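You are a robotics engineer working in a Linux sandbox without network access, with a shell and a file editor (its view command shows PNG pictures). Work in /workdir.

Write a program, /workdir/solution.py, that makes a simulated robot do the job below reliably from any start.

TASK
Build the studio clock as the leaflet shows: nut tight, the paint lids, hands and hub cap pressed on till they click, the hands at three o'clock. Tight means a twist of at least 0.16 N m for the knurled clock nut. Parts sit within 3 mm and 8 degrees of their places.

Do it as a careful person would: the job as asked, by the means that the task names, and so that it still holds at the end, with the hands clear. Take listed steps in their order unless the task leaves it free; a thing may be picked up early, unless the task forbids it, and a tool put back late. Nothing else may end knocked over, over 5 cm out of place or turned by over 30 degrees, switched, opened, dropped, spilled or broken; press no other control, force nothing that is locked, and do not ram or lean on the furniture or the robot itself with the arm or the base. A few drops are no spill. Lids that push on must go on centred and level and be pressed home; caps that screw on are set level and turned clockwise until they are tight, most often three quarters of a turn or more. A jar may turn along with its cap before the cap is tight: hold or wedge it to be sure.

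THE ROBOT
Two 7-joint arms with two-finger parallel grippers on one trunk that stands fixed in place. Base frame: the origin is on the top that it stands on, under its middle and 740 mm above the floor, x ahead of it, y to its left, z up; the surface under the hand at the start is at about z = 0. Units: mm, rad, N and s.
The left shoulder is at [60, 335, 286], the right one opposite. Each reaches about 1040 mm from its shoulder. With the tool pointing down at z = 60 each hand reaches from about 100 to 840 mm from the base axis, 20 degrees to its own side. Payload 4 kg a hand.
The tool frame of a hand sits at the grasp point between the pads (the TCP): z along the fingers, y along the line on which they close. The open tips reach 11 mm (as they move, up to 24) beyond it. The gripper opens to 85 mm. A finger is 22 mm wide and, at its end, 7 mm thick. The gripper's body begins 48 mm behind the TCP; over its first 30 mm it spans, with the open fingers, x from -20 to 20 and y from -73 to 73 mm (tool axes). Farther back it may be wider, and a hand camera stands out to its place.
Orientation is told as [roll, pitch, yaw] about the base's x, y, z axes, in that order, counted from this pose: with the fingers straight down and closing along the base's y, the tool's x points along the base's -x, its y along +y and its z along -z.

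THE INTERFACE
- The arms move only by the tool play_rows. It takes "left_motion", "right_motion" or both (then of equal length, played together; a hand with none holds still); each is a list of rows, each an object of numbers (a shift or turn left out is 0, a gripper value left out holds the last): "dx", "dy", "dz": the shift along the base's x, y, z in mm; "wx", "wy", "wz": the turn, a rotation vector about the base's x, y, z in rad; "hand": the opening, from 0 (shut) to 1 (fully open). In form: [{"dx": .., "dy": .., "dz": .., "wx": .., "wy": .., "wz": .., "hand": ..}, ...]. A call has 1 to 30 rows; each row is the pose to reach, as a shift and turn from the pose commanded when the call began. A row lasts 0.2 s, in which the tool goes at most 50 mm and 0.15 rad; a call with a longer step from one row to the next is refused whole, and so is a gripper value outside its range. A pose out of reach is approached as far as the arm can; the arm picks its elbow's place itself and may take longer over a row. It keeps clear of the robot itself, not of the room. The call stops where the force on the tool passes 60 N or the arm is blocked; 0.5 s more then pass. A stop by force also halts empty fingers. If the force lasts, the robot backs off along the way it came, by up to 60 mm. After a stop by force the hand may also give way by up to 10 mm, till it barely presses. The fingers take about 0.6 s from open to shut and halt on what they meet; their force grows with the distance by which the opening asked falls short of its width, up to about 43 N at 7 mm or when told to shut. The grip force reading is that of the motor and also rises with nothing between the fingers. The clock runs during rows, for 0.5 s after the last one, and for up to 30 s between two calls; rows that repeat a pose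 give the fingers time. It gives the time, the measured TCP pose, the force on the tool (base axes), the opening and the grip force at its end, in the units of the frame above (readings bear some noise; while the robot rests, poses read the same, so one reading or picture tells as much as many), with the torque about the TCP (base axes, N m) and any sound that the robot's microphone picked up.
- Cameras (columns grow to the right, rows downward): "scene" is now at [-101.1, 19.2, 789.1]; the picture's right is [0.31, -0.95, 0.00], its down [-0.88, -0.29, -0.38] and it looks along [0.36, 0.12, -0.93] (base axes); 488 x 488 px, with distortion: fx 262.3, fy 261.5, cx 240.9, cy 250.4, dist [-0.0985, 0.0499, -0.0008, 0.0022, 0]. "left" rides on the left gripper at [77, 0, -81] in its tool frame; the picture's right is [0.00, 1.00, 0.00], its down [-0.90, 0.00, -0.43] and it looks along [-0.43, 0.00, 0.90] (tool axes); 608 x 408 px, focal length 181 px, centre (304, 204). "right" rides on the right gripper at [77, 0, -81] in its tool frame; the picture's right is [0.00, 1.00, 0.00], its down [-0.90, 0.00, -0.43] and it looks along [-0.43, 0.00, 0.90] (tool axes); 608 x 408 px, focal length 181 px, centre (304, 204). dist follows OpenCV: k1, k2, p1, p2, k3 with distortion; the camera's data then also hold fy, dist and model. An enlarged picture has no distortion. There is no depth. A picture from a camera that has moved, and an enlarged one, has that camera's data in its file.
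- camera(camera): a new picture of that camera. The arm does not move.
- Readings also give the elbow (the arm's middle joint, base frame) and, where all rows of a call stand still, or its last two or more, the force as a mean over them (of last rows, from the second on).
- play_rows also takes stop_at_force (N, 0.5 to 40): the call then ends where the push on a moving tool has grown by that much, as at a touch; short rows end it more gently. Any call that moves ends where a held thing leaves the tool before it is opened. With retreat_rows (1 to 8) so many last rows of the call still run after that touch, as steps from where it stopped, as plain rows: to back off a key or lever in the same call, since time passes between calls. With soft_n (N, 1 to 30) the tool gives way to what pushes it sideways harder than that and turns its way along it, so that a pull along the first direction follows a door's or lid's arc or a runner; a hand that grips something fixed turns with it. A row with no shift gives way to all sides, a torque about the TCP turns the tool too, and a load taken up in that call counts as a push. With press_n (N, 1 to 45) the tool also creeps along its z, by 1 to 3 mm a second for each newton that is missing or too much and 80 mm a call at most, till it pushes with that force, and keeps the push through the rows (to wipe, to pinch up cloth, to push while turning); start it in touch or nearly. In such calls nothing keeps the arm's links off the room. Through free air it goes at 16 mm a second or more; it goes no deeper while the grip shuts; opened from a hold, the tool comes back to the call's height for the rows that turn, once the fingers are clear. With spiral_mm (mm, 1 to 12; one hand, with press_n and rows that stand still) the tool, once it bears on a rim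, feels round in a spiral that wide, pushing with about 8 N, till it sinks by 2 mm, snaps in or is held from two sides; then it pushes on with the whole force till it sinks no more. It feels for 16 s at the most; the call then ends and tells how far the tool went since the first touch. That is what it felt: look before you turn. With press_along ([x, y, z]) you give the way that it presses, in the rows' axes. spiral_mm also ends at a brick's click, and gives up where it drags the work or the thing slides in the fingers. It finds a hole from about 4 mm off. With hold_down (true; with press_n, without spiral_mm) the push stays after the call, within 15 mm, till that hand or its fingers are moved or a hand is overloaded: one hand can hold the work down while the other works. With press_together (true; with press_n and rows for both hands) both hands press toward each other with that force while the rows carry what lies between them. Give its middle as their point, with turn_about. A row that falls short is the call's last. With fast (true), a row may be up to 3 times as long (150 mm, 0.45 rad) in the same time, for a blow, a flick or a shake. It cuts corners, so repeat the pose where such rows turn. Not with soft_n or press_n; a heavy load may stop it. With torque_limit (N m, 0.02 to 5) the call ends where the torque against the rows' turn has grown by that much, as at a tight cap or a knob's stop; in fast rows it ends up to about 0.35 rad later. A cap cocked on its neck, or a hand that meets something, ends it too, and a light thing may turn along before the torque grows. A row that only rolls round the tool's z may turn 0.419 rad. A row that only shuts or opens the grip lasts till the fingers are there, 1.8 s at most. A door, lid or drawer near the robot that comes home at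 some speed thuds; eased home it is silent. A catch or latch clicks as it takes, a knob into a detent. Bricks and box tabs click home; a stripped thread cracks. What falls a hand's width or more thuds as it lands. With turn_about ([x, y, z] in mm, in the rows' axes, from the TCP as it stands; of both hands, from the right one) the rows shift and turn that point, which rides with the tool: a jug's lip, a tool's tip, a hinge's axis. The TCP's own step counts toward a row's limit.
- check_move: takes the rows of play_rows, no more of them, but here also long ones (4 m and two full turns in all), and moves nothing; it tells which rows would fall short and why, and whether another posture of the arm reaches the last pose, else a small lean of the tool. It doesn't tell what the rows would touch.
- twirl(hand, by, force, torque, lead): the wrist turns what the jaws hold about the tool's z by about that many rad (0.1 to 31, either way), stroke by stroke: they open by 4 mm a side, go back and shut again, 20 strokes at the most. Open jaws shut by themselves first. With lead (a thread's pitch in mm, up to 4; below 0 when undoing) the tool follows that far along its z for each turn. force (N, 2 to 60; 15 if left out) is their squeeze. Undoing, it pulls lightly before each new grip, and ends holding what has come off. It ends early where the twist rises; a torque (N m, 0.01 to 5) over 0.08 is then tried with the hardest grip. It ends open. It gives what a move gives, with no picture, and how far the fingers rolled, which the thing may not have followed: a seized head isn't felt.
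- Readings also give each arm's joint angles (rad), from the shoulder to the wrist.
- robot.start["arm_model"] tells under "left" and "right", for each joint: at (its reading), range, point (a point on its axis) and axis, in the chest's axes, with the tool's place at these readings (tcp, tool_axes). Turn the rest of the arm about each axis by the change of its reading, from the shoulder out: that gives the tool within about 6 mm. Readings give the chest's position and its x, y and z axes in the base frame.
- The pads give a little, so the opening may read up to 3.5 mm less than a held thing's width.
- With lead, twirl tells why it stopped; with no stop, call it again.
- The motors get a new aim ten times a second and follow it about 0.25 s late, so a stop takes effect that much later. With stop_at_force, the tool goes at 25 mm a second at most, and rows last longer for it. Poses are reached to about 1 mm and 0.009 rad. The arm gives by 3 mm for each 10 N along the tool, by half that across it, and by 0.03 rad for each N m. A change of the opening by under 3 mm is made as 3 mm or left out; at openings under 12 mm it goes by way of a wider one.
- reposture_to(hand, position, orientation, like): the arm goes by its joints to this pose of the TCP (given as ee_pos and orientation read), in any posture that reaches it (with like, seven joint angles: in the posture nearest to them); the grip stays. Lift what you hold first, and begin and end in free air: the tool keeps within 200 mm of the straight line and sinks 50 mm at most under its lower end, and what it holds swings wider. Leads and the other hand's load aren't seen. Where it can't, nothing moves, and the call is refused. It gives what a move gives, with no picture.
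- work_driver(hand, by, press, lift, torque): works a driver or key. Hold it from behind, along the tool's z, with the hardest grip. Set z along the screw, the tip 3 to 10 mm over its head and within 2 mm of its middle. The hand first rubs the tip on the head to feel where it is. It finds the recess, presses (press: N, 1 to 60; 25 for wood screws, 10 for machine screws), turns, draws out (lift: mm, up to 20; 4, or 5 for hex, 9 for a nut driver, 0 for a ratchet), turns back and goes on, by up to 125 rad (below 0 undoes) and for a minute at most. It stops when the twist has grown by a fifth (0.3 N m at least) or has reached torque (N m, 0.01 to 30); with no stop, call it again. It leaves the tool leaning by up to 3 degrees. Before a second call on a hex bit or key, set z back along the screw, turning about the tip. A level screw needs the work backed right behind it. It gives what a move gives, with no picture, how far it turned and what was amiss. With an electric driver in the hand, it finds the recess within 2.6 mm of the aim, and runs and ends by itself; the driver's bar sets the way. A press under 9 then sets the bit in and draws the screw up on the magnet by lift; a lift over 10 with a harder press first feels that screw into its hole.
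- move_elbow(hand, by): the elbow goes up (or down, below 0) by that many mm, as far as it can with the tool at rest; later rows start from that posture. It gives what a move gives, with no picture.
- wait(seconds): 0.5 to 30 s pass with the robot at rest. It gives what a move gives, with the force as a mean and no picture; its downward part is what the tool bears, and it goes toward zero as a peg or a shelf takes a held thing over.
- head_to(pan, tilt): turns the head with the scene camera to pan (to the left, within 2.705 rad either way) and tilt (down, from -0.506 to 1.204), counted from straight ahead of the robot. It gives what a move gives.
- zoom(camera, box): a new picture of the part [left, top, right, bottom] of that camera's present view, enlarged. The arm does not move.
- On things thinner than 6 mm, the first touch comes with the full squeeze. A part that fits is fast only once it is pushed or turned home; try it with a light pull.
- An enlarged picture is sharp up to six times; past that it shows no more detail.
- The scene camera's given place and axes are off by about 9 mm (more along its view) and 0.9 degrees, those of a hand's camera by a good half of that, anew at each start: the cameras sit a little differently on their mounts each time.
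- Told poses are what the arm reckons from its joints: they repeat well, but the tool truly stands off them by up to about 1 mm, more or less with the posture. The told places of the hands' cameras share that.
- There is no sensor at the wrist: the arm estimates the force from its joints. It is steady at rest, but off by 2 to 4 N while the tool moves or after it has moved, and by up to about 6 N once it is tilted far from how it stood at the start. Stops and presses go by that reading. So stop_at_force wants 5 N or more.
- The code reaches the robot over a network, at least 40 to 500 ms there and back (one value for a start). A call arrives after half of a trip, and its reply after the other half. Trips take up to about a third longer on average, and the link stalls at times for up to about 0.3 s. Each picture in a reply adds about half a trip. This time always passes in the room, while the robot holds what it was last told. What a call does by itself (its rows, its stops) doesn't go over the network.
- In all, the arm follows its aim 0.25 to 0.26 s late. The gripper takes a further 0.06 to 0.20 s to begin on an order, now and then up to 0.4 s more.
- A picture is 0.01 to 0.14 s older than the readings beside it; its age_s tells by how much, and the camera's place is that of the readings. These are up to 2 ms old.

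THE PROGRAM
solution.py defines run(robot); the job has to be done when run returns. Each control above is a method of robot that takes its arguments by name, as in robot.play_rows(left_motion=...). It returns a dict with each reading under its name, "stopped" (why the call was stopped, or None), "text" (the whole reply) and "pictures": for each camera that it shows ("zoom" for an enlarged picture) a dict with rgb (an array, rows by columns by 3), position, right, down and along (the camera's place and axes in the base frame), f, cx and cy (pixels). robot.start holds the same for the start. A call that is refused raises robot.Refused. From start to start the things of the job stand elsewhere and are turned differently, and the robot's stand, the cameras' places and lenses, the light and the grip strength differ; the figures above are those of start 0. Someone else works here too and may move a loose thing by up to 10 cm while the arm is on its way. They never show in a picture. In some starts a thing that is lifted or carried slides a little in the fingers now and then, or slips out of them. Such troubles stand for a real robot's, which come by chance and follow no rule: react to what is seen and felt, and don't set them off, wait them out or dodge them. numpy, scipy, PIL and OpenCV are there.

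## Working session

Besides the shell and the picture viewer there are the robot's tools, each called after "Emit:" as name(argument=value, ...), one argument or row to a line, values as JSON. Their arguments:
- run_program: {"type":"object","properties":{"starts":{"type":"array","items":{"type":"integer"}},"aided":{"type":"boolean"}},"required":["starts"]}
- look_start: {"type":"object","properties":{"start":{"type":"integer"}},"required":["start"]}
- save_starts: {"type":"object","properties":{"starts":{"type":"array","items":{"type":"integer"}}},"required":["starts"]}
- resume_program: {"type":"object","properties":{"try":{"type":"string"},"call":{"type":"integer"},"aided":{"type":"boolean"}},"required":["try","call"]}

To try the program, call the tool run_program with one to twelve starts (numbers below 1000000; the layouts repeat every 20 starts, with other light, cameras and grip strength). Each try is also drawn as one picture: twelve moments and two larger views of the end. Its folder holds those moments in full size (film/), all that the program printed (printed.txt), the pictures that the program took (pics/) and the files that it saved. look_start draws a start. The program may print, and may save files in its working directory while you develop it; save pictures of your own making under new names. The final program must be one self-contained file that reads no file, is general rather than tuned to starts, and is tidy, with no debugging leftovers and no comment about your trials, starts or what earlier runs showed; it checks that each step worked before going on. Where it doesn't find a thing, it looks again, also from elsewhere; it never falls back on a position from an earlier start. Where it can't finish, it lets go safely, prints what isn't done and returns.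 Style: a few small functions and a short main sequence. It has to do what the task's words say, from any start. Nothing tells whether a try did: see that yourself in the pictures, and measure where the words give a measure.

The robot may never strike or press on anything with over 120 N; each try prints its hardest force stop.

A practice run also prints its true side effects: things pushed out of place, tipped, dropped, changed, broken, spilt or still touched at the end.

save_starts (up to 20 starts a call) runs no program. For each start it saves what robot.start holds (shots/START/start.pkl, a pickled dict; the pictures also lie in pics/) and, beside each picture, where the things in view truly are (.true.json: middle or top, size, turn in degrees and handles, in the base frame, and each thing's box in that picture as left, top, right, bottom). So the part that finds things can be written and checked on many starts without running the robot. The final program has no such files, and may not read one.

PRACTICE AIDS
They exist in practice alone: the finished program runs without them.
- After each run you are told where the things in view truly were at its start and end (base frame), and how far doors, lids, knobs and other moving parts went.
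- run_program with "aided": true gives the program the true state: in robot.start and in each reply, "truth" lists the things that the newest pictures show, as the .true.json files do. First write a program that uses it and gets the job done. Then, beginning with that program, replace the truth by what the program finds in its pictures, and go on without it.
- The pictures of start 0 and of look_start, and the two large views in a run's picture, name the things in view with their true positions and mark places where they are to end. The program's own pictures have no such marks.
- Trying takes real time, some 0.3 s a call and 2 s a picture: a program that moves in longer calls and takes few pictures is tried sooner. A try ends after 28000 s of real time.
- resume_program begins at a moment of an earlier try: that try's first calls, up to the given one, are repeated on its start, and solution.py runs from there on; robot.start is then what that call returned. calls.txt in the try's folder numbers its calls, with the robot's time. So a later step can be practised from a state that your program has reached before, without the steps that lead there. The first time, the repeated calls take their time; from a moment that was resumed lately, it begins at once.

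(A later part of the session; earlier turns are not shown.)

```bash
cd /workdir && sed -n '/mount brown/,$p' runs/063_start116/log.txt | grep -v "swing\|seek_clock\|sight_clock" | sed 's/\. /  /g; s/  */ /g' | cut -c1-170 | head -52; echo; tail -22 runs/063_start103/log.txt | grep -v swing | sed 's/\. /  /g; s/  */ /g' | cut -c1-130; grep "offset \[" runs/063_start103/log.txt
```

```text
 mount brown lid #731 t1216
 bring brown lid #731 t1216
 take brown lid #731 t1216
 choose 2.4 left [ 73.82 -34.48 9.65 2.62 -0.32] [284.13 346.98 32.63 3.33 -0.32] final True 
 refind True 0.97 [ 72.09 -36.1 0 0 0 ]
 reaches NO left hand would fall short: row 13, 14, 15, 16, 17, 18, 19, 20 (row 13: joint 6, 7 at its end (1 is at the shoulder); short by 11.0 mm and 1.117 rad; another 
 choose 2.4 right [ 71.94 -36.01 9 -3.67 -0.32] [284.48 347 32.63 -0.07 -0.32] final True 
 refind False 0.97 [ 72.09 -36.1 0 0 0 ]
 !! TROUBLE the brown lid is not where it was
 recover brown lid #745 t1248
 look_for brown lid #746 t1249
 find_clock #746 t1249
 stance_over left [284.76 347.61 82 1.05 0.1 ]
 loc offset v195 s0.29 [281.88 343.39 24.01 -93.98 0 ] d [-2.59 -3.84 0 ] 0.0
 sits False
 survey #756 t1273
 survey minute 0.92[433 65.] hour 0.76[386 57.] hub 0.64[446 120.] brown 0.76[ 74 -35.] wall 720.0
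 bring brown lid #776 t1296
 take brown lid #776 t1296
 choose 2.7 right [ 73.88 -34.58 9.34 -3.67 -0.32] [284.65 347.22 33.01 -0.07 -0.32] final True 
 refind False 0.76 [ 74.04 -34.66 0.34 0 0 ]
 !! TROUBLE the brown lid is not where it was
 recover brown lid #782 t1307
 look_for brown lid #783 t1308
 find_clock #783 t1308
 stance_over left [284.95 347.39 82 1.05 0.1 ]
 loc offset v199 s0.29 [282.01 343.29 24.12 -93.97 0 ] d [-2.49 -3.89 0 ] 0.0
 sits False
 survey #793 t1331
 survey minute 0.91[433 65.] hour 0.86[386 57.] hub 0.64[445 120.] brown 0.57[193 568.] wall 720.0
 bring brown lid #813 t1355
 take brown lid #813 t1355
 choose 7.4 left [193 568.23 8.44 4.19 -0.1 ] [284.22 347.13 33.12 3.33 -0.1 ] final True 
 refind True 0.43 [198.08 563.99 0 0 0 ]
 choose 0.6 left [197.82 564.14 9 2.62 -0.1 ] [284.22 347.13 33.12 3.33 -0.1 ] final True 
 loc measure v200 s0.12 [203.29 559.58 -1.16 0 0 ] d [ 5.21 -4.41 -1.16] 0.0
 crossing [198.43 563.29 -11.38]
 tumbled v201 v202 0.17 [202.29 557.29 18.34] axis [-0.94 0.31 0.12]
 !! TROUBLE the brown lid is not where it was
 recover brown lid #822 t1375
 grip 39 -> [197.86 563.96 40.52 2.62 -0.1 ] F[-0.6 -2 1.2] o38.9 
 bring brown lid #824 t1381
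 take brown lid #824 t1381
 choose 0.6 left [197.82 564.14 9 2.62 -0.1 ] [284.22 347.13 33.12 3.33 -0.1 ] final True 
 refind True 0.45 [196.84 563.15 0 0 0 ]
 choose 0.6 left [196.59 563.29 9 2.62 -0.1 ] [284.22 347.13 33.12 3.33 -0.1 ] final True 
 loc measure v203 s0.08 [202.94 557.02 -0.44 0 0 ] d [ 6.1 -6.13 -0.44] 0.0
 crossing [196.63 562.16 -14.06]
 tumbled v204 v205 0.19 [201.81 557.31 17.83] axis [-0.96 0.3 0 ]
 !! TROUBLE the brown lid is not where it was
 recover brown lid #830 t1387
 grip 39 -> [197.04 562.99 41.1 2.62 -0.1 ] F[ 0.2 -1.9 -0.4] o39.2 

 held v197 s0.92 [ 0.01 -0.26 0.64] [-0 0 0.]
 loc sight_clock v198 s0.86 [266.05 464.37 -0.11 118.03 0.05] d [ 0.07 0.14 -0.09] -0.0
 insert left hub cap #704 t1333
 lower -0.2 [265.89 464.45 63.8 3.36 0 ] F[-1.9 -3.6 0.3] o13.3 
 press 17 None [265.99 464.6 60.88 3.36 0 ] F[-1.2 -3.6 17.1] o13.3 heard: snap
 press 1.5 None [265.25 464.19 60.8 3.36 0 ] F[-0.8 -1.4 1.2] o13.3 
 grip 21 -> [265.25 464.19 60.8 3.36 0 ] F[-0.9 -1.9 1.7] o21.3 
 loc sight_clock v199 s0.85 [265.87 464.39 0.16 118.12 0.05] d [-0.19 0.02 0.27] 0.1
 loc offset v200 s0.84 [266.37 464.75 60.66 118.12 0 ] d [ 0.18 -0.19 0 ] 0.0
 sits True
 loc sight_clock v201 s0.86 [265.79 464.46 0.02 118.12 0.05] d [-0.08 0.07 -0.14] -0.0
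 loc offset v202 s0.58 [266.05 464.76 43.72 118.14 0 ] d [-0.05 -0.25 0 ] 0.0
 offset [0.25 0 ]
 sits True
 loc sight_clock v203 s0.85 [265.76 464.46 0.06 118.14 0.02] d [-0.02 -0 0.04] 0.0
 loc offset v204 s0.55 [ 260.66 463.17 52.36 -146 0 ] d [-5.42 -1.84 0 ] 5.9
 offset [5.72 0.1 ]
 sits False
 loc sight_clock v205 s0.86 [265.87 464.44 0.07 118.13 0.04] d [ 0.1 -0.01 0.02] -0.0
 loc offset v206 s0.88 [266.25 464.77 60.57 118.13 0 ] d [ 0.07 -0.23 0 ] 0.0
 sits True
  offset [0.3 0. ]
   offset [0.76 0. ]
  offset [1.13 0.04]
   offset [0.26 0.05]
  offset [0.25 0. ]
  offset [5.72 0.1 ]
```

```bash
cd /workdir && sed -n '/mount minute/,/mount hub/p' runs/063_start103/log.txt | grep -v swing | tail -24 | sed 's/\. /  /g; s/  */ /g' | cut -c1-130; ls runs/063_start116/pics | grep png | sed -n '/^8[0-1]/p' | head -12 | tr '\n' ' '; grep -n "zoom\|camera" runs/063_start116/calls.txt | grep "^7[34]" | cut -c1-40
```

```text
 loc check_hold v187 s0.86 [ 265.92 465.38 76.17 -151.42 0.53] d [0.01 0.62 0 ] 0.8
 held v188 s0.90 [-0.01 -0.41 0.46] [-0 0 -0.01]
 loc sight_clock v189 s0.90 [266.27 464.65 0.05 117.81 0.06] d [ 0.07 0.33 -0.45] 0.1
 insert left minute hand #671 t1277
 lower 0.3 [266.47 464.64 55.8 3.6 -0.02] F[ 0.4 -2.3 0.5] o14.3 
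 press 7 None [266.74 464.5 54.8 3.6 -0.02] F[-1.2 -1.8 6.1] o14.3 
 press 1.5 None [266.68 464.51 54.86 3.6 -0.02] F[-1.7 -2.7 0.9] o14.3 
 grip 22 -> [266.68 464.71 53.76 3.6 -0.02] F[-1.1 -3.2 0 ] o22.4 
 loc sight_clock v190 s0.88 [265.82 464.21 0.03 118.05 0.1 ] d [-0.45 -0.44 -0.02] 0.2
 loc offset v191 s0.69 [ 265.1 464.32 52.33 -149.69 0 ] d [-1.04 -0.45 0 ] 2.3
 offset [1.13 0.04]
 tamp minute hand #679 t1289
 stance_over left [266.13 464.77 82 3.63 0 ]
 loc sight_clock v192 s0.86 [265.87 464.33 -0.22 118.04 0.12] d [ 0.05 0.12 -0.25] -0.0
 lower -0.4 [266.81 464.51 65.92 3.64 -0.01] F[-1.3 -2 2 ] o8.4 
 press 22 None [267.05 465.09 60.16 3.63 -0 ] F[-2.9 -2.6 22 ] o8.8 heard: snap
 press 1.5 None [266.01 464.21 60.32 3.64 -0.01] F[-2 -0.8 2.2] o8.8 
 grip 20 -> [265.91 464.11 60.22 3.64 -0.01] F[-2.7 -1.1 -0.6] o19.6 
 grip 40 -> [266.28 465.06 81.58 3.63 0 ] F[-1 -2.9 -0.2] o40.9 
 loc sight_clock v193 s0.88 [265.98 464.23 -0.01 118.05 0.13] d [ 0.11 -0.1 0.2 ] 0.0
 loc offset v194 s0.71 [ 266.47 464.98 52.29 -149.36 0 ] d [0.18 0.2 0 ] 2.6
 offset [0.26 0.05]
 sits True
 mount hub cap #690 t1306
803_left.png 809_zoom.png 810_zoom.png 813_left.png 814_zoom.png 815_zoom.png 816_zoom.png 817_zoom.png 819_left.png 730:730 1216.5 s zoom
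731:731 1216.8 s zoom
735:735 1226.2 s zoom
744:744 1248.2 s zoom
745:745 1248.3 s camera
```

```bash
cd /workdir && wc -l src/*.py && cat src/30_arm.py src/40_bench.py
```

```text
  115 src/10_geometry.py
   37 src/15_parts.py
   64 src/17_colours.py
   60 src/18_kit.py
  233 src/20_vision.py
  124 src/25_finding.py
  239 src/30_arm.py
  199 src/40_bench.py
  202 src/50_planning.py
  188 src/60_handling.py
  313 src/70_fitting.py
 1774 total
# ---------------------------------------------------------------- arms

DOWN = np.diag([-1.0, 1.0, -1.0, 1.0])
LENS = np.array([77.0, 0.0, -81.0])
LENS_AXES = np.array([[0, 1, 0], [-0.903, 0, -0.43], [-0.43, 0, 0.903]])
ROW_KEYS = ("dx", "dy", "dz", "wx", "wy", "wz")
CARRY = 90.0    # height of the finger tips on the way
LANE = 330.0    # long ways keep this near to the robot, off the leaflet
BODY = np.vstack([box((-20, 20), (-73, 0, 73), [-48]), box((-45, 60, 100), (-30, 30), (-70, -110)),
                  box([0], (-50, 50), [-300])])
PALM = box((-20, 20), (-45, 45), (-32, -72))
POSTS = [((0, 0), 48), ((-70, 0), 45), ((60, 335), 55), ((60, -335), 55)]   # the robot's own: middle and radius


def stance_at(spot, z, yaw, tilt=0.0):
    """A stance: where the shut finger tips end, a yaw that counts whole turns, and a tilt about the closing line."""
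    return np.array([spot[0], spot[1], z, yaw, tilt], float)


def tool(stance):
    """The tool's pose in a stance."""
    x, y, z, yaw, tilt = stance
    return pose(x, y, z + 11 * abs(np.sin(tilt)), yaw, tilt) @ DOWN @ pose(z=-24)


def stance_of(frame, yaw_near):
    """The stance for a pose of the tool."""
    yaw = np.arctan2(-frame[0, 1], frame[1, 1])
    tilt = np.arctan2(frame[2, 0], -frame[2, 2])
    end = apply(frame, (0, 0, 24))
    return stance_at(end, end[2] - 11 * abs(np.sin(tilt)), yaw_near + wrap(yaw - yaw_near), tilt)


def raised(stance, by):
    return stance + np.array([0, 0, by, 0, 0])


def at_height(stance, z):
    return raised(stance, z - stance[2])


def finger(opening, side):
    """One finger's hull in the tool frame."""
    end, pad = np.interp(opening, [0, 25, 35, 56, 73, 85], [24, 23.7, 22.8, 19.7, 15.5, 11]), opening / 2
    section = [(11, 0, end), (11, 7.5, end), (13, 14, end - 8), (18, 36, end - 62), (11, 0, end - 38)]
    return np.array([(sign * x, side * (pad + y), z) for x, y, z in section for sign in (1, -1)])


def outside(value, low, high):
    return np.maximum(0, np.maximum(low - value, value - high))


class Arm:
    def __init__(self, robot, side):
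        self.robot, self.side = robot, side
        self.sign = 1 if side == "left" else -1
        self.shoulder = np.array([60.0, 335.0 * self.sign])
        self.mount, self.calibrated, self.parked = np.eye(4), False, False
        self.clicked = False    # whether the part at hand was heard to snap home
        self.load = None        # the pose of a held part in the tool's frame
        self.source = None      # the stance in which it was taken
        self.read(robot.start)
        self.rejoin(2 * PI * self.sign * (self.joints[6] < 0))

    def read(self, reply):
        def value(name):
            return np.array(reply[f"{self.side}_{name}"])
        self.now = pose(*value("ee_pos"), *value("orientation")[::-1]) @ DOWN
        self.opening, self.joints = float(value("opening")), value("joint angles")
        self.clicked |= "snap" in reply.get("text", "").partition("heard")[2][:80]
        return reply

    def rejoin(self, yaw_near):
        """Takes the measured pose for the commanded one."""
        self.stance, self.aim = stance_of(self.now, yaw_near), self.now.copy()

    def height(self):
        return stance_of(self.now, 0.0)[2]

    def bearing(self, spot):
        return np.arctan2(*(spot[:2] - self.shoulder)[::-1])

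    def within(self, spot, near, far):
        """The nearest spot whose distance from the shoulder lies between near and far."""
        return self.shoulder + np.clip(length(spot[:2] - self.shoulder), near, far) * direction(self.bearing(spot))

    def yaw(self, spot, roll):
        """The yaw at which the wrist is rolled this far from its stop; it is at ease from 0.4 to 5.2."""
        return self.bearing(spot) + self.sign * roll

    def stance_for(self, frame):
        return stance_of(frame, self.yaw(frame[:3, 3], 2.8))

    def strain(self, stance):
        """How awkward a stance is: near 0 at ease, over 5 out of reach or in touch with the robot's own posts."""
        frame = tool(stance)
        wrist, body = apply(frame, (0, 0, -307)), apply(frame, BODY)
        roll = self.sign * (stance[3] - self.bearing(wrist))
        gap = min(length(body[:, :2] - middle).min() - radius for middle, radius in POSTS)
        reach = outside(length(wrist[:2] - self.shoulder), 243, 700) / 4
        bend = 5 * outside(roll, 0.4, 5.2) + 0.05 * abs(roll - 2.8) + 5 * outside(stance[4] * np.cos(roll), -0.6, 0.6)
        return reach + bend + max(0, 25 - gap) / 8 + max(0, 30 - body[:, 2].min()) / 5

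    # Moving

    def play(self, rows, **options):
        return self.read(self.robot.play_rows(**{self.side + "_motion": rows}, **options))

    def row(self, stance):
        goal = tool(stance)
        turn = Rotation.from_matrix(goal[:3, :3] @ self.aim[:3, :3].T).as_rotvec()
        return dict(zip(ROW_KEYS, map(float, np.r_[goal[:3, 3] - self.aim[:3, 3], turn])))

    def line(self, stances, step, angle):
        """Stances at most a step and an angle apart that lead through the given ones."""
        way, last = [], self.stance
        for goal in stances:
            change = goal - last
            count = int(np.ceil(max(length(change[:3]) / step, length(change[3:]) / angle, 1e-9)))
            way += [last + change * k / count for k in range(1, count + 1)]
            last = goal
        return way

    def reaches(self, *stances):
        rows = [self.row(stance) for stance in self.line(stances, 400, 1.2)]
        return "every row is in reach" in self.robot.check_move(**{self.side + "_motion": rows[:30]})["text"]

    def move(self, *stances, opening=None, step=40.0, angle=0.125, dwell=0, **options):
        """Goes through the stances in straight lines; tells why it did not arrive, if it didn't."""
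        way = self.line(stances, step, angle)
        way += way[-1:] * dwell
        for first in range(0, len(way), 22):
            leg = way[first:first + 22]
            rows = [self.row(stance) for stance in leg]
            if opening is not None:
                rows[0]["hand"] = opening / 85
            stopped = self.play(rows, **options)["stopped"]
            miss = self.now[:3, 3] - tool(leg[-1])[:3, 3]
            slew = abs(wrap(stance_of(self.now, 0.0)[3] - leg[-1][3]))
            if stopped or length(miss) > (2 if first + 22 >= len(way) else 8) or slew > 0.05:
                self.rejoin(min(leg, key=lambda stance: np.abs((tool(stance) - self.now) * [99, 99, 99, 1]).sum())[3])
                return stopped or "fell short"
            self.stance, self.aim = leg[-1], pose(*miss / 4) @ tool(leg[-1])
        return None

    def go(self, *stances, **options):
        """Moves through free air."""
        why = self.move(*stances, **options)
        if why == "fell short" and length(self.stance[:3] - stances[-1][:3]) < 25:
            why = self.move(stances[-1], **options)
        if why:
            raise Trouble(f"the {self.side} arm was stopped: {why}")

    def route(self, start, goal):
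        """A way through the air that keeps off the leaflet and leads round the robot's own posts."""
        start, goal = (at_height(stance, max(stance[2], CARRY)) for stance in (start, goal))
        if length(goal[:2] - start[:2]) < 130 and abs(goal[3] - start[3]) < 0.4:
            return [start, goal]
        way = np.linspace(start, goal, 7)
        way[:, 0], way[:, 4] = np.minimum(way[:, 0], LANE), np.clip(way[:, 4], -0.45, 0.45)
        wrists = 331 * np.sin(way[:, 4:]) * direction(way[:, 3])
        posts = [(np.tile(middle, (len(way), 1)), radius + 140) for middle, radius in POSTS]
        for middles, radius in [*posts, (self.shoulder - wrists, 255)]:
            depth = np.sqrt(np.maximum(radius ** 2 - (way[:, 1] - middles[:, 1]) ** 2, 0))
            way[:, 0] = np.where(depth > 0, np.maximum(way[:, 0], middles[:, 0] + depth), way[:, 0])
        return [start, *way, goal]

    def travel(self, goal, **options):
        self.go(*self.route(self.stance, goal), goal, dwell=2, **options)

    def swing(self, spot, z, yaw):
        """Goes by the joints, high up, into the natural posture."""
        if self.stance[2] < 140:
            front = self.shoulder + (320, 0)
            self.travel(stance_at(front, 150, np.clip(self.stance[3], *sorted(self.yaw(front, roll) for roll in (1, 4.6)))))
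        bearing = self.bearing(spot)
        like = [-self.sign * bearing, 0.3, 0.0, 1.6, 0.0, 1.3, PI - self.sign * (yaw - bearing)]
        self.read(self.robot.reposture_to(hand=self.side, position=tool(stance_at(spot, z, yaw))[:3, 3].tolist(),
                                          orientation=[0.0, 0.0, float(wrap(yaw))], like=[*map(float, like)]))
        self.rejoin(yaw)
        self.parked = False

    def park(self):
        if not self.parked:
            self.swing(self.shoulder + 420 * direction(1.2 * self.sign), 200, 2.7 * self.sign)
            self.parked = True

    def limber(self):
        """Comes down to the work, with the elbow up."""
        if self.stance[2] > 140 or self.joints[1] < 0.15 or abs(self.joints[2]) > 1.4:
            self.swing(self.shoulder + (320, 0), 150, 2.7 * self.sign)
            self.go(at_height(self.stance, CARRY + 20))

    def roll_to(self, yaw, **options):
        """Turns the upright tool about its own axis."""
        return self.move(stance_at(self.stance, self.stance[2], yaw), **{"angle": 0.39, **options})

    def lower(self, stance, force=9):
        """Lowers the tool until it is there or bears on something; gives the height that is left."""
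        for _ in range(4):
            before = self.height()
            if not self.move(stance, step=4, dwell=2, stop_at_force=force) or self.height() > before - 1:
                break
        return self.height() - stance[2]

    def press(self, force, rows=8):
        """Pushes straight down, giving way to the sides."""
        self.play([{}] * rows, press_n=force, press_along=[0, 0, -1], soft_n=2)
        self.rejoin(self.stance[3])

    def ease(self):
        """Takes the strain of a push out of the arm."""
        self.press(1.5, rows=10)

    def grip(self, opening):
        for _ in range(6):
            if not self.play([{"hand": opening / 85}])["stopped"]:
                return
            self.rejoin(self.stance[3])
        raise Trouble(f"the {self.side} fingers do not get to their opening")

    def look(self, point=None, radius=None):
        """A picture of the hand's camera, enlarged to a ball about a point."""
        zoom = 1.0
        if point is not None:
            ray = apply(np.linalg.inv(self.mount), LENS_AXES @ (apply(np.linalg.inv(self.now), point) - LENS))
            zoom = np.clip(204 * ray[2] / (180.6 * radius), 1, 6)
        if zoom < 1.1:
            picture = self.robot.camera(camera=self.side)["pictures"][self.side]
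        else:
            whole = np.array([304.0, 204.0])
            middle = np.clip(whole + 180.6 * ray[:2] / ray[2], whole / zoom, 2 * whole - whole / zoom)
            corners = np.r_[middle - whole / zoom, middle + whole / zoom]
            picture = self.robot.zoom(camera=self.side, box=corners.tolist())["pictures"]["zoom"]
        view = View(picture, self.mount)
        view.blockers = [apply(self.now, solid) for solid in (PALM, finger(self.opening, 1), finger(self.opening, -1))]
        return view


# ---------------------------------------------------------------- what the robot knows of the bench

class Bench:
    def __init__(self, robot):
        self.robot = robot
        self.arms = [Arm(robot, "left"), Arm(robot, "right")]
        self.arm = self.arms[0]     # the arm at work
        self.clock = None           # the clock's frame
        self.shaft = np.zeros(2)    # the shaft's place in that frame
        self.built = []             # the parts that are on the clock
        self.placed = None          # the part that was last let go at its seat
        self.wound = 0.0            # how far the nut has been turned down
        self.seen = {}              # the newest sighting of each loose part
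        self.wary = False           # whether a try at the present part has failed
        self.doubts = []            # (part, spot) pairs at which taking the part has failed
        self.misses = []            # stances in which a grip has failed
        self.rail = None            # the pose of the rail that the gasket and the washer lie on
        self.table = None

    def use(self, arm):
        """Clears the way for one arm."""
        for other in self.arms:
            if other is not arm:
                other.park()
        self.arm = arm
        return arm

    def overlook(self, y):
        """Holds a hand's camera high above the table at this y."""
        arm = self.use(self.arms[0 if y > 100 else 1])
        arm.swing(arm.within(np.array([LANE, y]), 390, 620), 300, arm.sign * PI / 2)
        return arm

    def wide_views(self):
        yield from map(View, self.robot.start["pictures"].values())
        for y in (250, 650, -150):
            yield self.overlook(y).look()

    def find_back(self):
        for view in self.wide_views():
            for score, frame in spot(view, back.marks, 0, [0]):
                if score > 0.75:
                    self.clock = frame
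                    return
        raise Trouble("the clock's back is nowhere to be seen")

    def landmark(self, arm):
        """A loose round part that lies well for calibrating this arm's camera."""
        loose = [part for part in lids if part in self.seen] or [part for part in [cap] if part in self.seen]
        if not loose:
            raise Trouble(f"there is nothing to calibrate the {arm.side} camera on")
        return min(loose, key=lambda part: abs(length(xy(self.seen[part].frame) - arm.shoulder) - 470))

    def calibrate(self, arm, part):
        """Finds how the hand's camera sits, from views of one thing with the wrist rolled in steps."""
        guess = self.clock if part is back else self.seen[part].frame
        self.use(arm).limber()
        for _ in range(4):
            middle, views, frames = arm.within(xy(guess), 250, 690), [], []
            for roll in np.linspace(0.6, 5.0, 5):
                stance = stance_at(middle, 75, arm.yaw(middle, roll))
                arm.go(stance, angle=0.39, dwell=2) if views else arm.travel(stance, opening=85)
                views.append(arm.look(guess[:3, 3], part.shape.size / 2 + 45))
                frame = self.glimpse(views[-1], part, guess, [frame[2, 3] for frame in frames[-1:]] or (0, -9, 9, -18, 18))
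                if frame is None:
                    break
                frames.append(frame)
            else:
                mount, guess, share = calibrate(views, part.shape, frames)
                if share > 0.55:
                    arm.mount, arm.calibrated = mount, True
                    self.clock = guess if part is back else self.clock
                    return
            found = [Sighting(score, frame, None) for score, frame in spot(arm.look(), part.marks, 0, [0])]
            guess = likeliest(found, guess).frame if found else guess
        raise Trouble(f"the {arm.side} camera could not be calibrated")

    @staticmethod
    def glimpse(view, part, guess, heights):
        """The pose of a thing near a guess, by a camera that is not yet calibrated."""
        for height in heights:
            found = likeliest(sightings(view, part, height), guess)
            if found and found.score > 0.4 and length(xy(found.frame) - xy(guess)) < 45:
                frame, share = locate(view, part.shape, found.frame, 2, 0.02 * part.keyed, rise=6, tip=0.01)
                if share > 0.55:
                    return frame
        return None

    def survey(self):
        """Looks over the table from above and notes where each loose part lies."""
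        loose = [part for part in STEPS if part not in self.built]
        views, found = [], []
        for y in xy(self.clock)[1] + np.array([260, -100, -460]):
            arm = self.overlook(y)
            wide = arm.look()
            tiles = [arm.look(np.array([x, y + side, 0]), 170) for x in (160, 470) for side in (-110, 110)]
            views += [wide, *tiles]
            for part in loose:
                for view in [wide] if part is palette else tiles:
                    found += [(part, seen) for seen in sightings(view, part, part.grounds[0])]
        found.sort(key=lambda pair: -self.belief(*pair))
        self.seen = {}
        for part, seen in found:
            free = all(length(xy(seen.frame) - xy(other.frame)) > 14 for other in self.seen.values())
            if part not in self.seen and seen.score > 0.2 and free:
                self.seen[part] = seen
        self.align_rings()
        self.table = Table(views, [self.clock] + [self.seen[part].frame for part in [palette] if part in self.seen])

    def belief(self, part, seen):
        """A sighting counts for more where the part lay before, and for less where it has misled."""
        def near(spot):
            return length(xy(seen.frame) - spot) < 14

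        doubts = sum(what is part and near(spot) for what, spot in self.doubts)
        known = part in self.seen and near(xy(self.seen[part].frame))
        return seen.score - length(xy(seen.frame) - xy(self.clock)) / 3000 - 0.1 * doubts + 0.2 * known

    def align_rings(self):
        """Notes the rail that the gasket and the washer lie on, and gives them its heading."""
        lying = [self.seen[part] for part in (gasket, washer) if part in self.seen]
        if self.rail is None and len(lying) == 2:
            first, second = (xy(seen.frame) for seen in lying)
            self.rail = pose(*(first + second) / 2, 0, np.arctan2(*(second - first)[::-1]))
        for seen in lying * (self.rail is not None):
            seen.frame = pose(*seen.frame[:3, 3], heading(self.rail))

    def over_rail(self, points):
        if self.rail is None:
            return np.zeros(len(points), bool)
        return np.all(np.abs(apply(np.linalg.inv(self.rail), points)[:, :2]) < (42, 7), 1)

    def covered(self):
        """Discs, as (spot, radius) pairs, that the clock takes up."""
        discs = ((0, 112), (-105, 85)) if palette in self.built else ((0, 104),)
        return [(xy(self.clock @ pose(x)), radius) for x, radius in discs]

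    def grounds(self, part, frame):
        """The heights at which a part may lie there."""
        if part is not palette and any(length(xy(frame) - spot) < radius - 16 for spot, radius in self.covered()):
            return (29 if palette in self.built else 20,)
        return part.grounds

    def room(self, points, spared=None):
        """How far these points are from all that lies on the table, or from all but what is spared."""
        taken = [(xy(seen.frame), min(part.shape.size, 40)) for part, seen in self.seen.items()]
        return self.table.room(points, taken if spared else taken + self.covered(), spared or [])

    def sight_clock(self, arm, hiding=(), turn=0.06):
        """Measures the clock's pose, and follows it if it was moved."""
        for _ in range(2):
            view = arm.look(self.clock[:3, 3] + (0, 0, 25), 85)
            view.blockers += hiding
            frame, share = locate(view, face([*self.built, self.placed]), self.clock, 5, turn, rise=1.5, tip=0.005)
            if share > 0.45:
                self.clock = pose(*frame[:3, 3], heading(frame))
                return
            self.seek_clock(arm.look())
        raise Trouble("the clock is not where it was")

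    def seek_clock(self, view):
        """Looks for the clock anywhere in a wide picture; tells whether it was found."""
        for whole in [back] * (palette not in self.built) + [palette] * (gasket in self.built):
            shape, unseat = face([*self.built, whole]), np.linalg.inv(whole.seat)
            guesses = [frame @ unseat for _, frame in spot(view, whole.marks, whole.seat[2, 3], angles(whole.yaws))]
            fits = [locate(view, shape, guess, 16, PI if whole is back else 0.27, rise=1.5)
                    for guess in [self.clock, *guesses] if length(xy(guess) - xy(self.clock)) < 150]
            frame, share = max(fits, key=lambda fit: fit[1])
            if share > 0.55:
                if whole is palette:
                    frame = right_way_round(view, frame @ whole.seat, heading(self.clock)) @ unseat
                    self.placed = self.placed if palette in self.built else palette
                self.clock = frame
                return True
        return False

    def find_clock(self):
        """Looks for the clock from high above."""
        if not any(self.seek_clock(self.overlook(xy(self.clock)[1] + side).look()) for side in (0, 200, -200)):
            raise Trouble("the clock is nowhere to be seen")

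    def sight_shaft(self, arm):
        """Measures where the shaft stands, for the movement has play in its pocket."""
        middle = xy(self.clock)
        self.use(arm).limber()
        yaw = np.clip(arm.stance[3], *sorted(arm.yaw(middle, roll) for roll in (0.6, 5)))
        arm.travel(stance_at(arm.within(middle, 240, 705), 80, yaw), opening=45)
        self.sight_clock(arm)
        guess = self.clock @ pose(*self.shaft, 4)
        frame, share = locate(arm.look(guess[:3, 3] + (0, 0, 50), 15), Shape(SHAFT[1:]), guess, 2.5)
        if share > 0.4:
            self.shaft = xy(np.linalg.inv(self.clock) @ frame)

    def seat(self, part):
        """Where a part belongs."""
        on_shaft = part is not movement and part not in lids
        return self.clock @ pose(*self.shaft * on_shaft * (0.5 if part is palette else 1)) @ part.seat
```

```bash
cd /workdir && cat src/50_planning.py src/60_handling.py
```

```text
# ---------------------------------------------------------------- choosing grips

TILTS = (0.0, 0.1, -0.1, 0.2, -0.2, 0.32, -0.32, 0.45)


@dataclass
class Plan:
    cost: float
    arm: Arm
    pick: np.ndarray
    put: np.ndarray
    final: bool = True      # false if the part is only taken to a spare place
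    handle: Part = None     # what is gripped, if that is not the part's body


def awkwardness(bench, arm, stance):
    gap = bench.table.clearance(apply(tool(stance), BODY)).min()
    return arm.strain(stance) + max(0, 25 - gap) / 5


def stance_through(arm, point, z, yaw, tilt):
    """The stance at this height in which the tool's axis runs through a point."""
    spot = point[:2] - direction(yaw) * np.tan(tilt) * (point[2] - z - 11 * abs(np.sin(tilt)))
    return arm.stance_for(tool(stance_at(spot, z, yaw, tilt)))


def grips(part, frame):
    """The turns at which a part can be gripped; a ring that lies on the rail is taken across it."""
    return (0, PI) if part in (gasket, washer) and frame[2, 3] > 12 else part.grips


def pick_stance(arm, part, frame, grip, tilt):
    """The stance for gripping an upright part."""
    ground = frame[2, 3]
    z = ground + (part.tip if ground > 12 or part is movement else max(part.tip, 0.4))
    return stance_through(arm, apply(frame @ pose(yaw=grip), part.middle), z, heading(frame) + grip, tilt)


def footing(bench, part, seen, stance):
    """The share of the ground under the open fingers that something else takes up."""
    reach = part.gape / 2 + np.array([3, 8, 13, 18])
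    points = apply(pose(*stance[:2], seen.frame[2, 3] + 4, stance[3]), box((-13, -7, 0, 7, 13), np.r_[reach, -reach], [0]))
    above_strip = stance[2] > 8.5 or seen.frame[2, 3] > 4
    return 1 - np.mean(seen.view.has(GROUND + " brown" if above_strip else "table", points) * ~bench.over_rail(points))


def pick_cost(bench, arm, part, seen, pick):
    failures = sum(np.all(np.abs(pick - miss) < (4, 4, 4, 0.3, 0.05)) for miss in bench.misses)
    clutter = 0 if part in (palette, stem) else 8 * footing(bench, part, seen, pick)
    return awkwardness(bench, arm, pick) + clutter + failures + (0.5 if arm.parked else 0.1 * abs(pick[3] - arm.stance[3]))


def overhang(grip):
    """The cost of holding the palette by two wells that are far from its heavy end."""
    return 0.6 * (grip - PI) ** 2


def crowding(bench, part, stance):
    """How far the opening fingers would come too near to the lids that are in place."""
    others = [bench.seat(other)[:3, 3] for other in lids if other in bench.built]
    local = np.abs(apply(np.linalg.inv(tool(stance)), np.reshape(others, (-1, 3))))[:, :2]
    return np.maximum(0, 15 - length(np.maximum(local - (13, part.gape / 2 + 15), 0))).sum() * (part in lids)


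def best_put(bench, arm, part, hold, goal, free):
    """The least awkward stance that brings a held part to the goal, with its cost; free leaves its turn open."""
    stances = [arm.stance_for(goal @ pose(yaw=yaw) @ np.linalg.inv(hold)) for yaw in angles(24 if free else 1)]
    costs = [awkwardness(bench, arm, stance) + crowding(bench, part, stance) / 2 for stance in stances]
    return min(costs), stances[np.argmin(costs)]


def plans(bench, arms, part, seen, goal, free, fuss):
    """Ways for one arm to take a part to the goal, the best first; fuss is the cost of tilting the tool."""
    found, turns = [], grips(part, seen.frame)
    for arm in arms:
        for tilt in TILTS[:1] if part is palette else TILTS:
            picks = [pick_stance(arm, part, seen.frame, grip, tilt) for grip in turns]
            costs = [pick_cost(bench, arm, part, seen, pick) + overhang(grip) * (part is palette)
                     for pick, grip in zip(picks, turns)]
            for index in np.argsort(costs)[:7 if part is palette else 2]:
                if costs[index] < 12:
                    hold = np.linalg.inv(tool(picks[index])) @ seen.frame
                    cost, put = best_put(bench, arm, part, hold, goal, free)
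                    found.append(Plan(costs[index] + cost + fuss * abs(put[4]), arm, picks[index], put))
    return sorted(found, key=lambda plan: plan.cost)


def stance_over(bench, part):
    """The arm, and its stance in the air, with which to work on a part that is at its seat."""
    def cost(arm, stance):
        return (awkwardness(bench, arm, stance) + crowding(bench, part, stance) / 2 + part.fuss * abs(stance[4])
                + (1 if arm is not bench.arm else 0.3 * abs(stance[3] - arm.stance[3])))

    seat = bench.seat(part)
    yaws = heading(seat) + np.array(part.grips) if part.keyed else bench.arm.stance[3] + angles(24)
    options = [(arm, arm.stance_for(tool(stance_at(xy(seat), CARRY - 8, yaw, tilt))))
               for arm in bench.arms for yaw in yaws for tilt in (TILTS[:1] if part is nut else TILTS)]
    return min(options, key=lambda option: cost(*option))


def spare_place(bench, near, room):
    """A place on the table with this much room around it that both arms reach with ease."""
    spots = box(np.arange(130, 460, 15), np.arange(-300, 301, 15), [0])
    costs = 3 * outside(bench.room(spots), room, np.inf) + length(spots[:, :2] - xy(near)) / 10
    for arm in bench.arms:
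        costs += outside(length(spots[:, :2] - arm.shoulder), 270, 660)
    return pose(*spots[costs.argmin()])


def relays(bench, part, arms):
    """Ways to take a part to a spare place, with the cost of fitting it from there."""
    if part in (gasket, washer, palette):
        return []
    seen = bench.seen[part]
    spare = spare_place(bench, seen.frame, part.shape.size + 35)
    stops = [Sighting(1, spare @ pose(yaw=yaw), seen.view) for yaw in angles(4 if part.keyed else 1)]
    onward = [plan.cost for stop in stops
              for plan in plans(bench, bench.arms, part, stop, bench.seat(part), not part.keyed, part.fuss)]
    found = plans(bench, arms, part, seen, spare, True, 1)
    if part is movement:
        found += [replace(plan, cost=plan.cost + 2, handle=stem) for plan in plans(bench, arms, stem, seen, spare, True, 1)]
    return [replace(plan, cost=plan.cost + min(onward, default=99) + 1, final=False) for plan in found]


def first_in_reach(bench, options):
    for plan in sorted(options, key=lambda plan: plan.cost)[:16]:
        arm = bench.use(plan.arm)
        arm.limber()
        if arm.reaches(*arm.route(arm.stance, plan.pick), plan.pick, *arm.route(plan.pick, plan.put), plan.put):
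            return plan
    return None


def choose(bench, part, arms):
    """The best plan that one of these arms can carry out, by way of a spare place if that is easier."""
    direct = plans(bench, arms, part, bench.seen[part], bench.seat(part), not part.keyed, part.fuss)
    easy = [plan for plan in direct if plan.cost < 2.5][:6]
    plan = first_in_reach(bench, easy) or first_in_reach(bench, direct[len(easy):][:10] + relays(bench, part, arms))
    if plan is None:
        raise Trouble(f"no arm reaches the {part.name}")
    return plan


def tipped_picks(bench, part, frame):
    """Ways to grip a part that leans or lies, as (cost, arm, stance, turn about the closing line that would right it)."""
    axis, found = frame[:3, 2], []
    yaws = heading(frame) + np.array(part.grips) if part.keyed else np.arctan2(axis[1], axis[0]) + angles(4)
    for arm, yaw, tilt, aside in itertools.product(bench.arms, yaws, np.linspace(-1, 1, 11), (0, 5, -5)):
        point = apply(frame, part.middle) + aside * np.r_[direction(yaw), 0]
        pick = stance_through(arm, point, max(part.shape.foot(frame), 0) + 0.6, yaw, tilt)
        skew = abs(axis[:2] @ direction(yaw + PI / 2))
        turn = np.clip(np.arctan2(axis[:2] @ direction(yaw), axis[2]), -1.4, 1.4) * (skew < 0.7)
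        x, _, z = apply(np.linalg.inv(tool(pick)) @ frame, part.shape.centre)
        cost = (pick_cost(bench, arm, part, bench.seen[part], pick) + 0.6 * outside(x, -6, 6) + 0.6 * outside(z, 0, 22)
                + 0.5 * abs(tilt) + 5 * outside(tilt - turn, -0.55, 1.0) + 1.5 * (lean(frame) - abs(turn))
                + 30 * skew * (1 - skew) + abs(aside) / 20)
        found.append((cost, arm, pick, turn))
    return sorted(found, key=lambda option: option[0])


def choose_righting(bench, part, frame):
    """The best plan for taking a part that leans or lies to a spare place, turning it toward upright on the way."""
    spare, options = spare_place(bench, frame, 85), []
    for cost, arm, pick, turn in tipped_picks(bench, part, frame)[:12]:
        hold, puts = np.linalg.inv(tool(pick)) @ frame, []
        for yaw in angles(12):
            goal = part.shape.resting(tool(stance_at((0, 0), 0, yaw, pick[4] - turn)) @ hold, xy(spare), 0)
            put = arm.stance_for(goal @ np.linalg.inv(hold))
            body = apply(tool(put), BODY)
            cramped = outside(bench.room(body), 15, np.inf) @ (body[:, 2] < 55) / 30
            effort = awkwardness(bench, arm, put) + cramped + 0.1 * abs(put[3] - pick[3])
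            puts.append(Plan(cost + effort, arm, pick, put, final=False))
        options += sorted(puts, key=lambda plan: plan.cost)[:3]
    plan = first_in_reach(bench, options)
    if plan is None:
        raise Trouble(f"no arm can stand the {part.name} up")
    return plan


def best_clock_pose(bench):
    """A pose for the back, near its present one, that leaves room for the palette and is well in reach."""
    board = np.vstack([circle(113, 0, count=24), box((-110, -135, -160, -185), (-75, -45, -15, 15, 45, 70, 90), [0])])
    shifts = np.vstack([[0, 0], 20 * direction(angles(8)), 40 * direction(angles(12))])
    frames = np.array([pose(*xy(bench.clock) + shift, 0, heading(bench.clock) + turn)
                       for shift in shifts for turn in angles(36)])
    room = bench.room(np.array([apply(frame, board) for frame in frames]), [(xy(bench.clock), 122)])
    source = bench.seen[palette].frame
    lifter = min(bench.arms, key=lambda arm: length(xy(source) - arm.shoulder))

    def strains(frame):
        return np.array([lifter.strain(pick_stance(lifter, palette, frame, grip, 0)) for grip in palette.grips])

    def cost(frame):
        reach = min(outside(length(xy(frame) - arm.shoulder), 245, 690) for arm in bench.arms)
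        changed = length(xy(frame) - xy(bench.clock)) / 40 + 0.3 * abs(wrap(heading(frame) - heading(bench.clock)))
        return reach / 8 + changed + min(lifting + strains(frame)) + 0.3 * abs(wrap(heading(frame) - heading(source)))

    lifting = strains(source) + overhang(np.array(palette.grips))
    cramped = np.maximum(0, 14 - room).sum(1) / 10
    return frames[min(np.flatnonzero(cramped < cramped.min() + 4), key=lambda index: cramped[index] + cost(frames[index]))]


# ---------------------------------------------------------------- taking and bringing

def refind(bench, arm, part):
    """Looks for a part near where it was last seen."""
    last = bench.seen[part].frame
    for radius in (part.shape.size + 60, 400):
        view = arm.look(last[:3, 3], radius)
        found = likeliest(sightings(view, part, last[2, 3], last), last)
        if found and found.score > 0.4 and length(xy(found.frame) - xy(last)) < 135:
            grounds = bench.grounds(part, found.frame)
            found.frame = at_level(view, found.frame, np.clip(found.frame[2, 3], min(grounds), max(grounds)))
            if not part.keyed:
                found.frame = pose(*found.frame[:3, 3], heading(last))
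            bench.seen[part] = found
            return True
    return False


def measure(bench, arm, part):
    """The pose of a part under the hand, from the sighting from above and a close picture."""
    seen = bench.seen[part]
    views = [seen.view, arm.look(apply(seen.frame, (0, 0, 6)), part.shape.size + 8)]
    close, share = locate(views[1], part.shape, seen.frame, 6, 0.04 * part.keyed, rise=4)
    z, grounds = crossing(views, [seen.frame[:3, 3], close[:3, 3]])[2], bench.grounds(part, seen.frame)
    share -= wrong_end(views[1], part, close)
    if part.leans and share - stray(z, grounds) < 0.65:
        frame, score = tumbled(views, part, seen.frame, grounds)
        lead = 0.2 if part in lids and not bench.wary else -0.1
        if score > max(0.4, share + lead) and lean(frame) > 0.7 * part.leans[0]:
            return frame
    if share < (0.25 if part in lids else 0.4):
        raise Trouble(f"the {part.name} is not where it was")
    ground = min(grounds, key=lambda ground: abs(ground - z))
    return at_level(views[1], close, np.clip(z, ground - 1.3, ground + 1.3))


def look_down(bench, arm, part, plan):
    """Holds the camera nearly straight above a part, or so that all of the palette is in view."""
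    yaws, middle = plan.pick[3] + wrap(angles(12)), xy(bench.seen[part].frame)
    reaches = (20, 0) if part is palette else (80, 50)
    stances = [stance_at(middle + reach * direction(yaw), CARRY, yaw) for yaw in yaws for reach in reaches]
    costs = [awkwardness(bench, arm, stance) + 0.4 * abs(stance[3] - plan.pick[3]) for stance in stances]
    arm.travel(stances[np.argmin(costs + np.tile([0, 0.5], len(yaws)))], opening=85)


def approach(bench, part):
    """Finds the part afresh from above with the arm that is to take it; gives that arm's plan."""
    plan = choose(bench, part, bench.arms)
    for looks in range(4):
        arm = plan.arm
        if not arm.calibrated:
            bench.calibrate(arm, bench.landmark(arm))
        if part is palette:
            bench.sight_shaft(arm)
        look_down(bench, arm, part, plan)
        before = bench.seen[part].frame
        if not refind(bench, arm, part):
            bench.doubts.append((part, xy(bench.seen.pop(part).frame)))
            raise Trouble(f"the {part.name} is not where it was")
        stayed = length(xy(bench.seen[part].frame) - xy(before)) < 20
        plan = choose(bench, part, [arm] if stayed and looks else bench.arms)
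        if stayed and plan.arm is arm:
            return plan
    raise Trouble(f"the {part.name} does not stay in its place")


def close_on(bench, arm, part, pick, frame):
    """Lowers the open fingers around a part that lies in this pose, and grips it."""
    bench.misses.append(pick)
    if arm.lower(pick) > (5 if lean(frame) > 0.1 else 1.5):
        raise Trouble(f"the fingers found no room beside the {part.name}")
    arm.grip(part.squeeze)
    if not holds(arm, part):
        raise Trouble(f"the {part.name} is not between the fingers")
    bench.misses.pop()
    arm.load, arm.source = np.linalg.inv(arm.now) @ frame, pick
    arm.load[1, 3] -= apply(arm.load, part.shape.centre)[1]


def take(bench, part):
    """Measures a part from close by and grips it; gives the plan for carrying it."""
    plan = approach(bench, part)
    arm, handle = plan.arm, plan.handle or part
    arm.travel(raised(plan.pick, 45 if part is movement else 32), opening=handle.gape + 5 * (part is not palette))
    frame = measure(bench, arm, part)
    if lean(frame) > 0.1:
        plan = choose_righting(bench, part, frame)
        plan.arm.travel(raised(plan.pick, 32), opening=part.gape + 5)
        close_on(bench, plan.arm, part, plan.pick, frame)
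        return plan
    bench.seen[part].frame = frame
    grip = min(grips(handle, frame), key=lambda grip: abs(wrap(heading(frame) + grip - plan.pick[3])))
    pick = pick_stance(arm, handle, frame, grip, plan.pick[4])
    arm.go(at_height(pick, arm.stance[2]))
    close_on(bench, arm, handle, pick, frame)
    return plan


def holds(arm, part):
    return abs(arm.opening - part.width) < 3.5


def check_hold(arm, part):
    """The pose of a held part in the tool's frame, as the camera shows it."""
    expected, shape = arm.now @ arm.load, SQUEEZED_GASKET if part is gasket else part.shape
    view = arm.look(apply(expected, (0, 0, 6)), shape.size + 8)
    loose = {"rise": 3, "tip": 0.05} if part is palette else {}
    frame, share = locate(view, shape, expected, 3, 0.15 * part.keyed, **loose)
    slid, slid_share = locate_held(view, shape, expected, arm.now, 0.25 * (part in (movement, palette)))
    sunk, tipped = expected[2, 3] - slid[2, 3], lean(np.linalg.inv(expected) @ slid)
    if sunk > 1.7 and slid_share > share - 0.1 or tipped > 0.06 and slid_share > share + 0.1:
        frame, share = slid, slid_share
    if share < 0.3 or not holds(arm, part):
        raise Trouble(f"the {part.name} has slipped in the fingers")
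    return np.linalg.inv(arm.now) @ frame


def still_holds(arm, part):
    """The soft gasket does not show in the fingers' opening, so it is looked for."""
    with suppress(Trouble):
        return holds(arm, part) and (part is not gasket or check_hold(arm, part) is not None)
    return False


def hover(bench, arm, part):
    """Brings a held part above its seat; gives the stance that would seat it."""
    for _ in range(4):
        _, put = best_put(bench, arm, part, arm.load, bench.seat(part), not part.keyed)
        arm.travel(raised(put, 76 - part.seat[2, 3] - min(part.tip, 0)))
        arm.load = check_hold(arm, part)
        held = arm.now @ arm.load
        if part is not palette:
            bench.sight_clock(arm, [apply(held, points) for points in part.shape.solids or [part.shape.points]])
        seat = bench.seat(part)
        shift = seat[:3, 3] - held[:3, 3]
        turn = wrap(heading(seat) - heading(held)) * part.keyed
        if length(shift[:2]) < 6 and abs(turn) < 0.2 and lean(held) < 0.04:
            return stance_of(pose(*seat[:3, 3], turn) @ pose(*-held[:3, 3]) @ arm.now, arm.stance[3])
    raise Trouble(f"the {part.name} does not stay over its seat")


def set_down(bench, arm, part, put):
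    """Stands a held part on the ground below a stance."""
    put = at_height(put, max(put[2], -1))
    arm.travel(raised(put, 15))
    arm.lower(put, 7)
    frame = arm.now @ arm.load
    spot = apply(frame, part.shape.centre)
    ground = min(bench.grounds(part, frame), key=lambda ground: abs(ground - part.shape.foot(frame)))
    bench.seen[part].frame = pose(*spot[:2], ground, heading(frame))
    let_go(arm, part)


def let_go(arm, part):
    arm.load = None
    arm.grip(part.gape)
    arm.go(at_height(arm.stance, CARRY))


def insert(arm, part, put, short, clear=lambda: True):
    """Lowers a held part to so far short of its seat; where it bears on a rim, it is lifted and tried a little aside.

    Gives the stance that seats it."""
    for offset in np.vstack([[0, 0], 0.9 * direction(angles(5) * 2), 1.7 * direction(angles(7) * 3)]):
        aim = stance_at(put[:2] + offset, *put[2:])
        arm.go(at_height(aim, arm.stance[2]), dwell=3)
        if arm.lower(raised(aim, short)) < 1.8 and clear():
            return aim
        arm.go(at_height(aim, arm.height() + 5))
    raise Trouble(f"the {part.name} does not go in")


def offset(bench, arm, part):
    """How far a part is shifted and turned from its place, as the empty hand's camera shows it."""
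    if part is palette:
        arm.go(stance_at(xy(bench.clock), CARRY, *arm.stance[3:]))
    bench.sight_clock(arm)
    seat = bench.seat(part)
    view = arm.look(apply(seat, (0, 0, 6)), part.shape.size + 8)
    frame, share = locate(view, SUNK_MOVEMENT if part is movement else part.shape, seat, 5, 0.3 * part.keyed)
    return length(xy(frame) - xy(seat)) if share > 0.25 else np.inf, wrap(heading(frame) - heading(seat)) * part.keyed


def sits(bench, arm, part):
    shift, turn = offset(bench, arm, part)
    return shift < (2.6 if part in (movement, *hands, cap) else 1.6) and abs(turn) < (0.125 if part in hands else 0.09)
```

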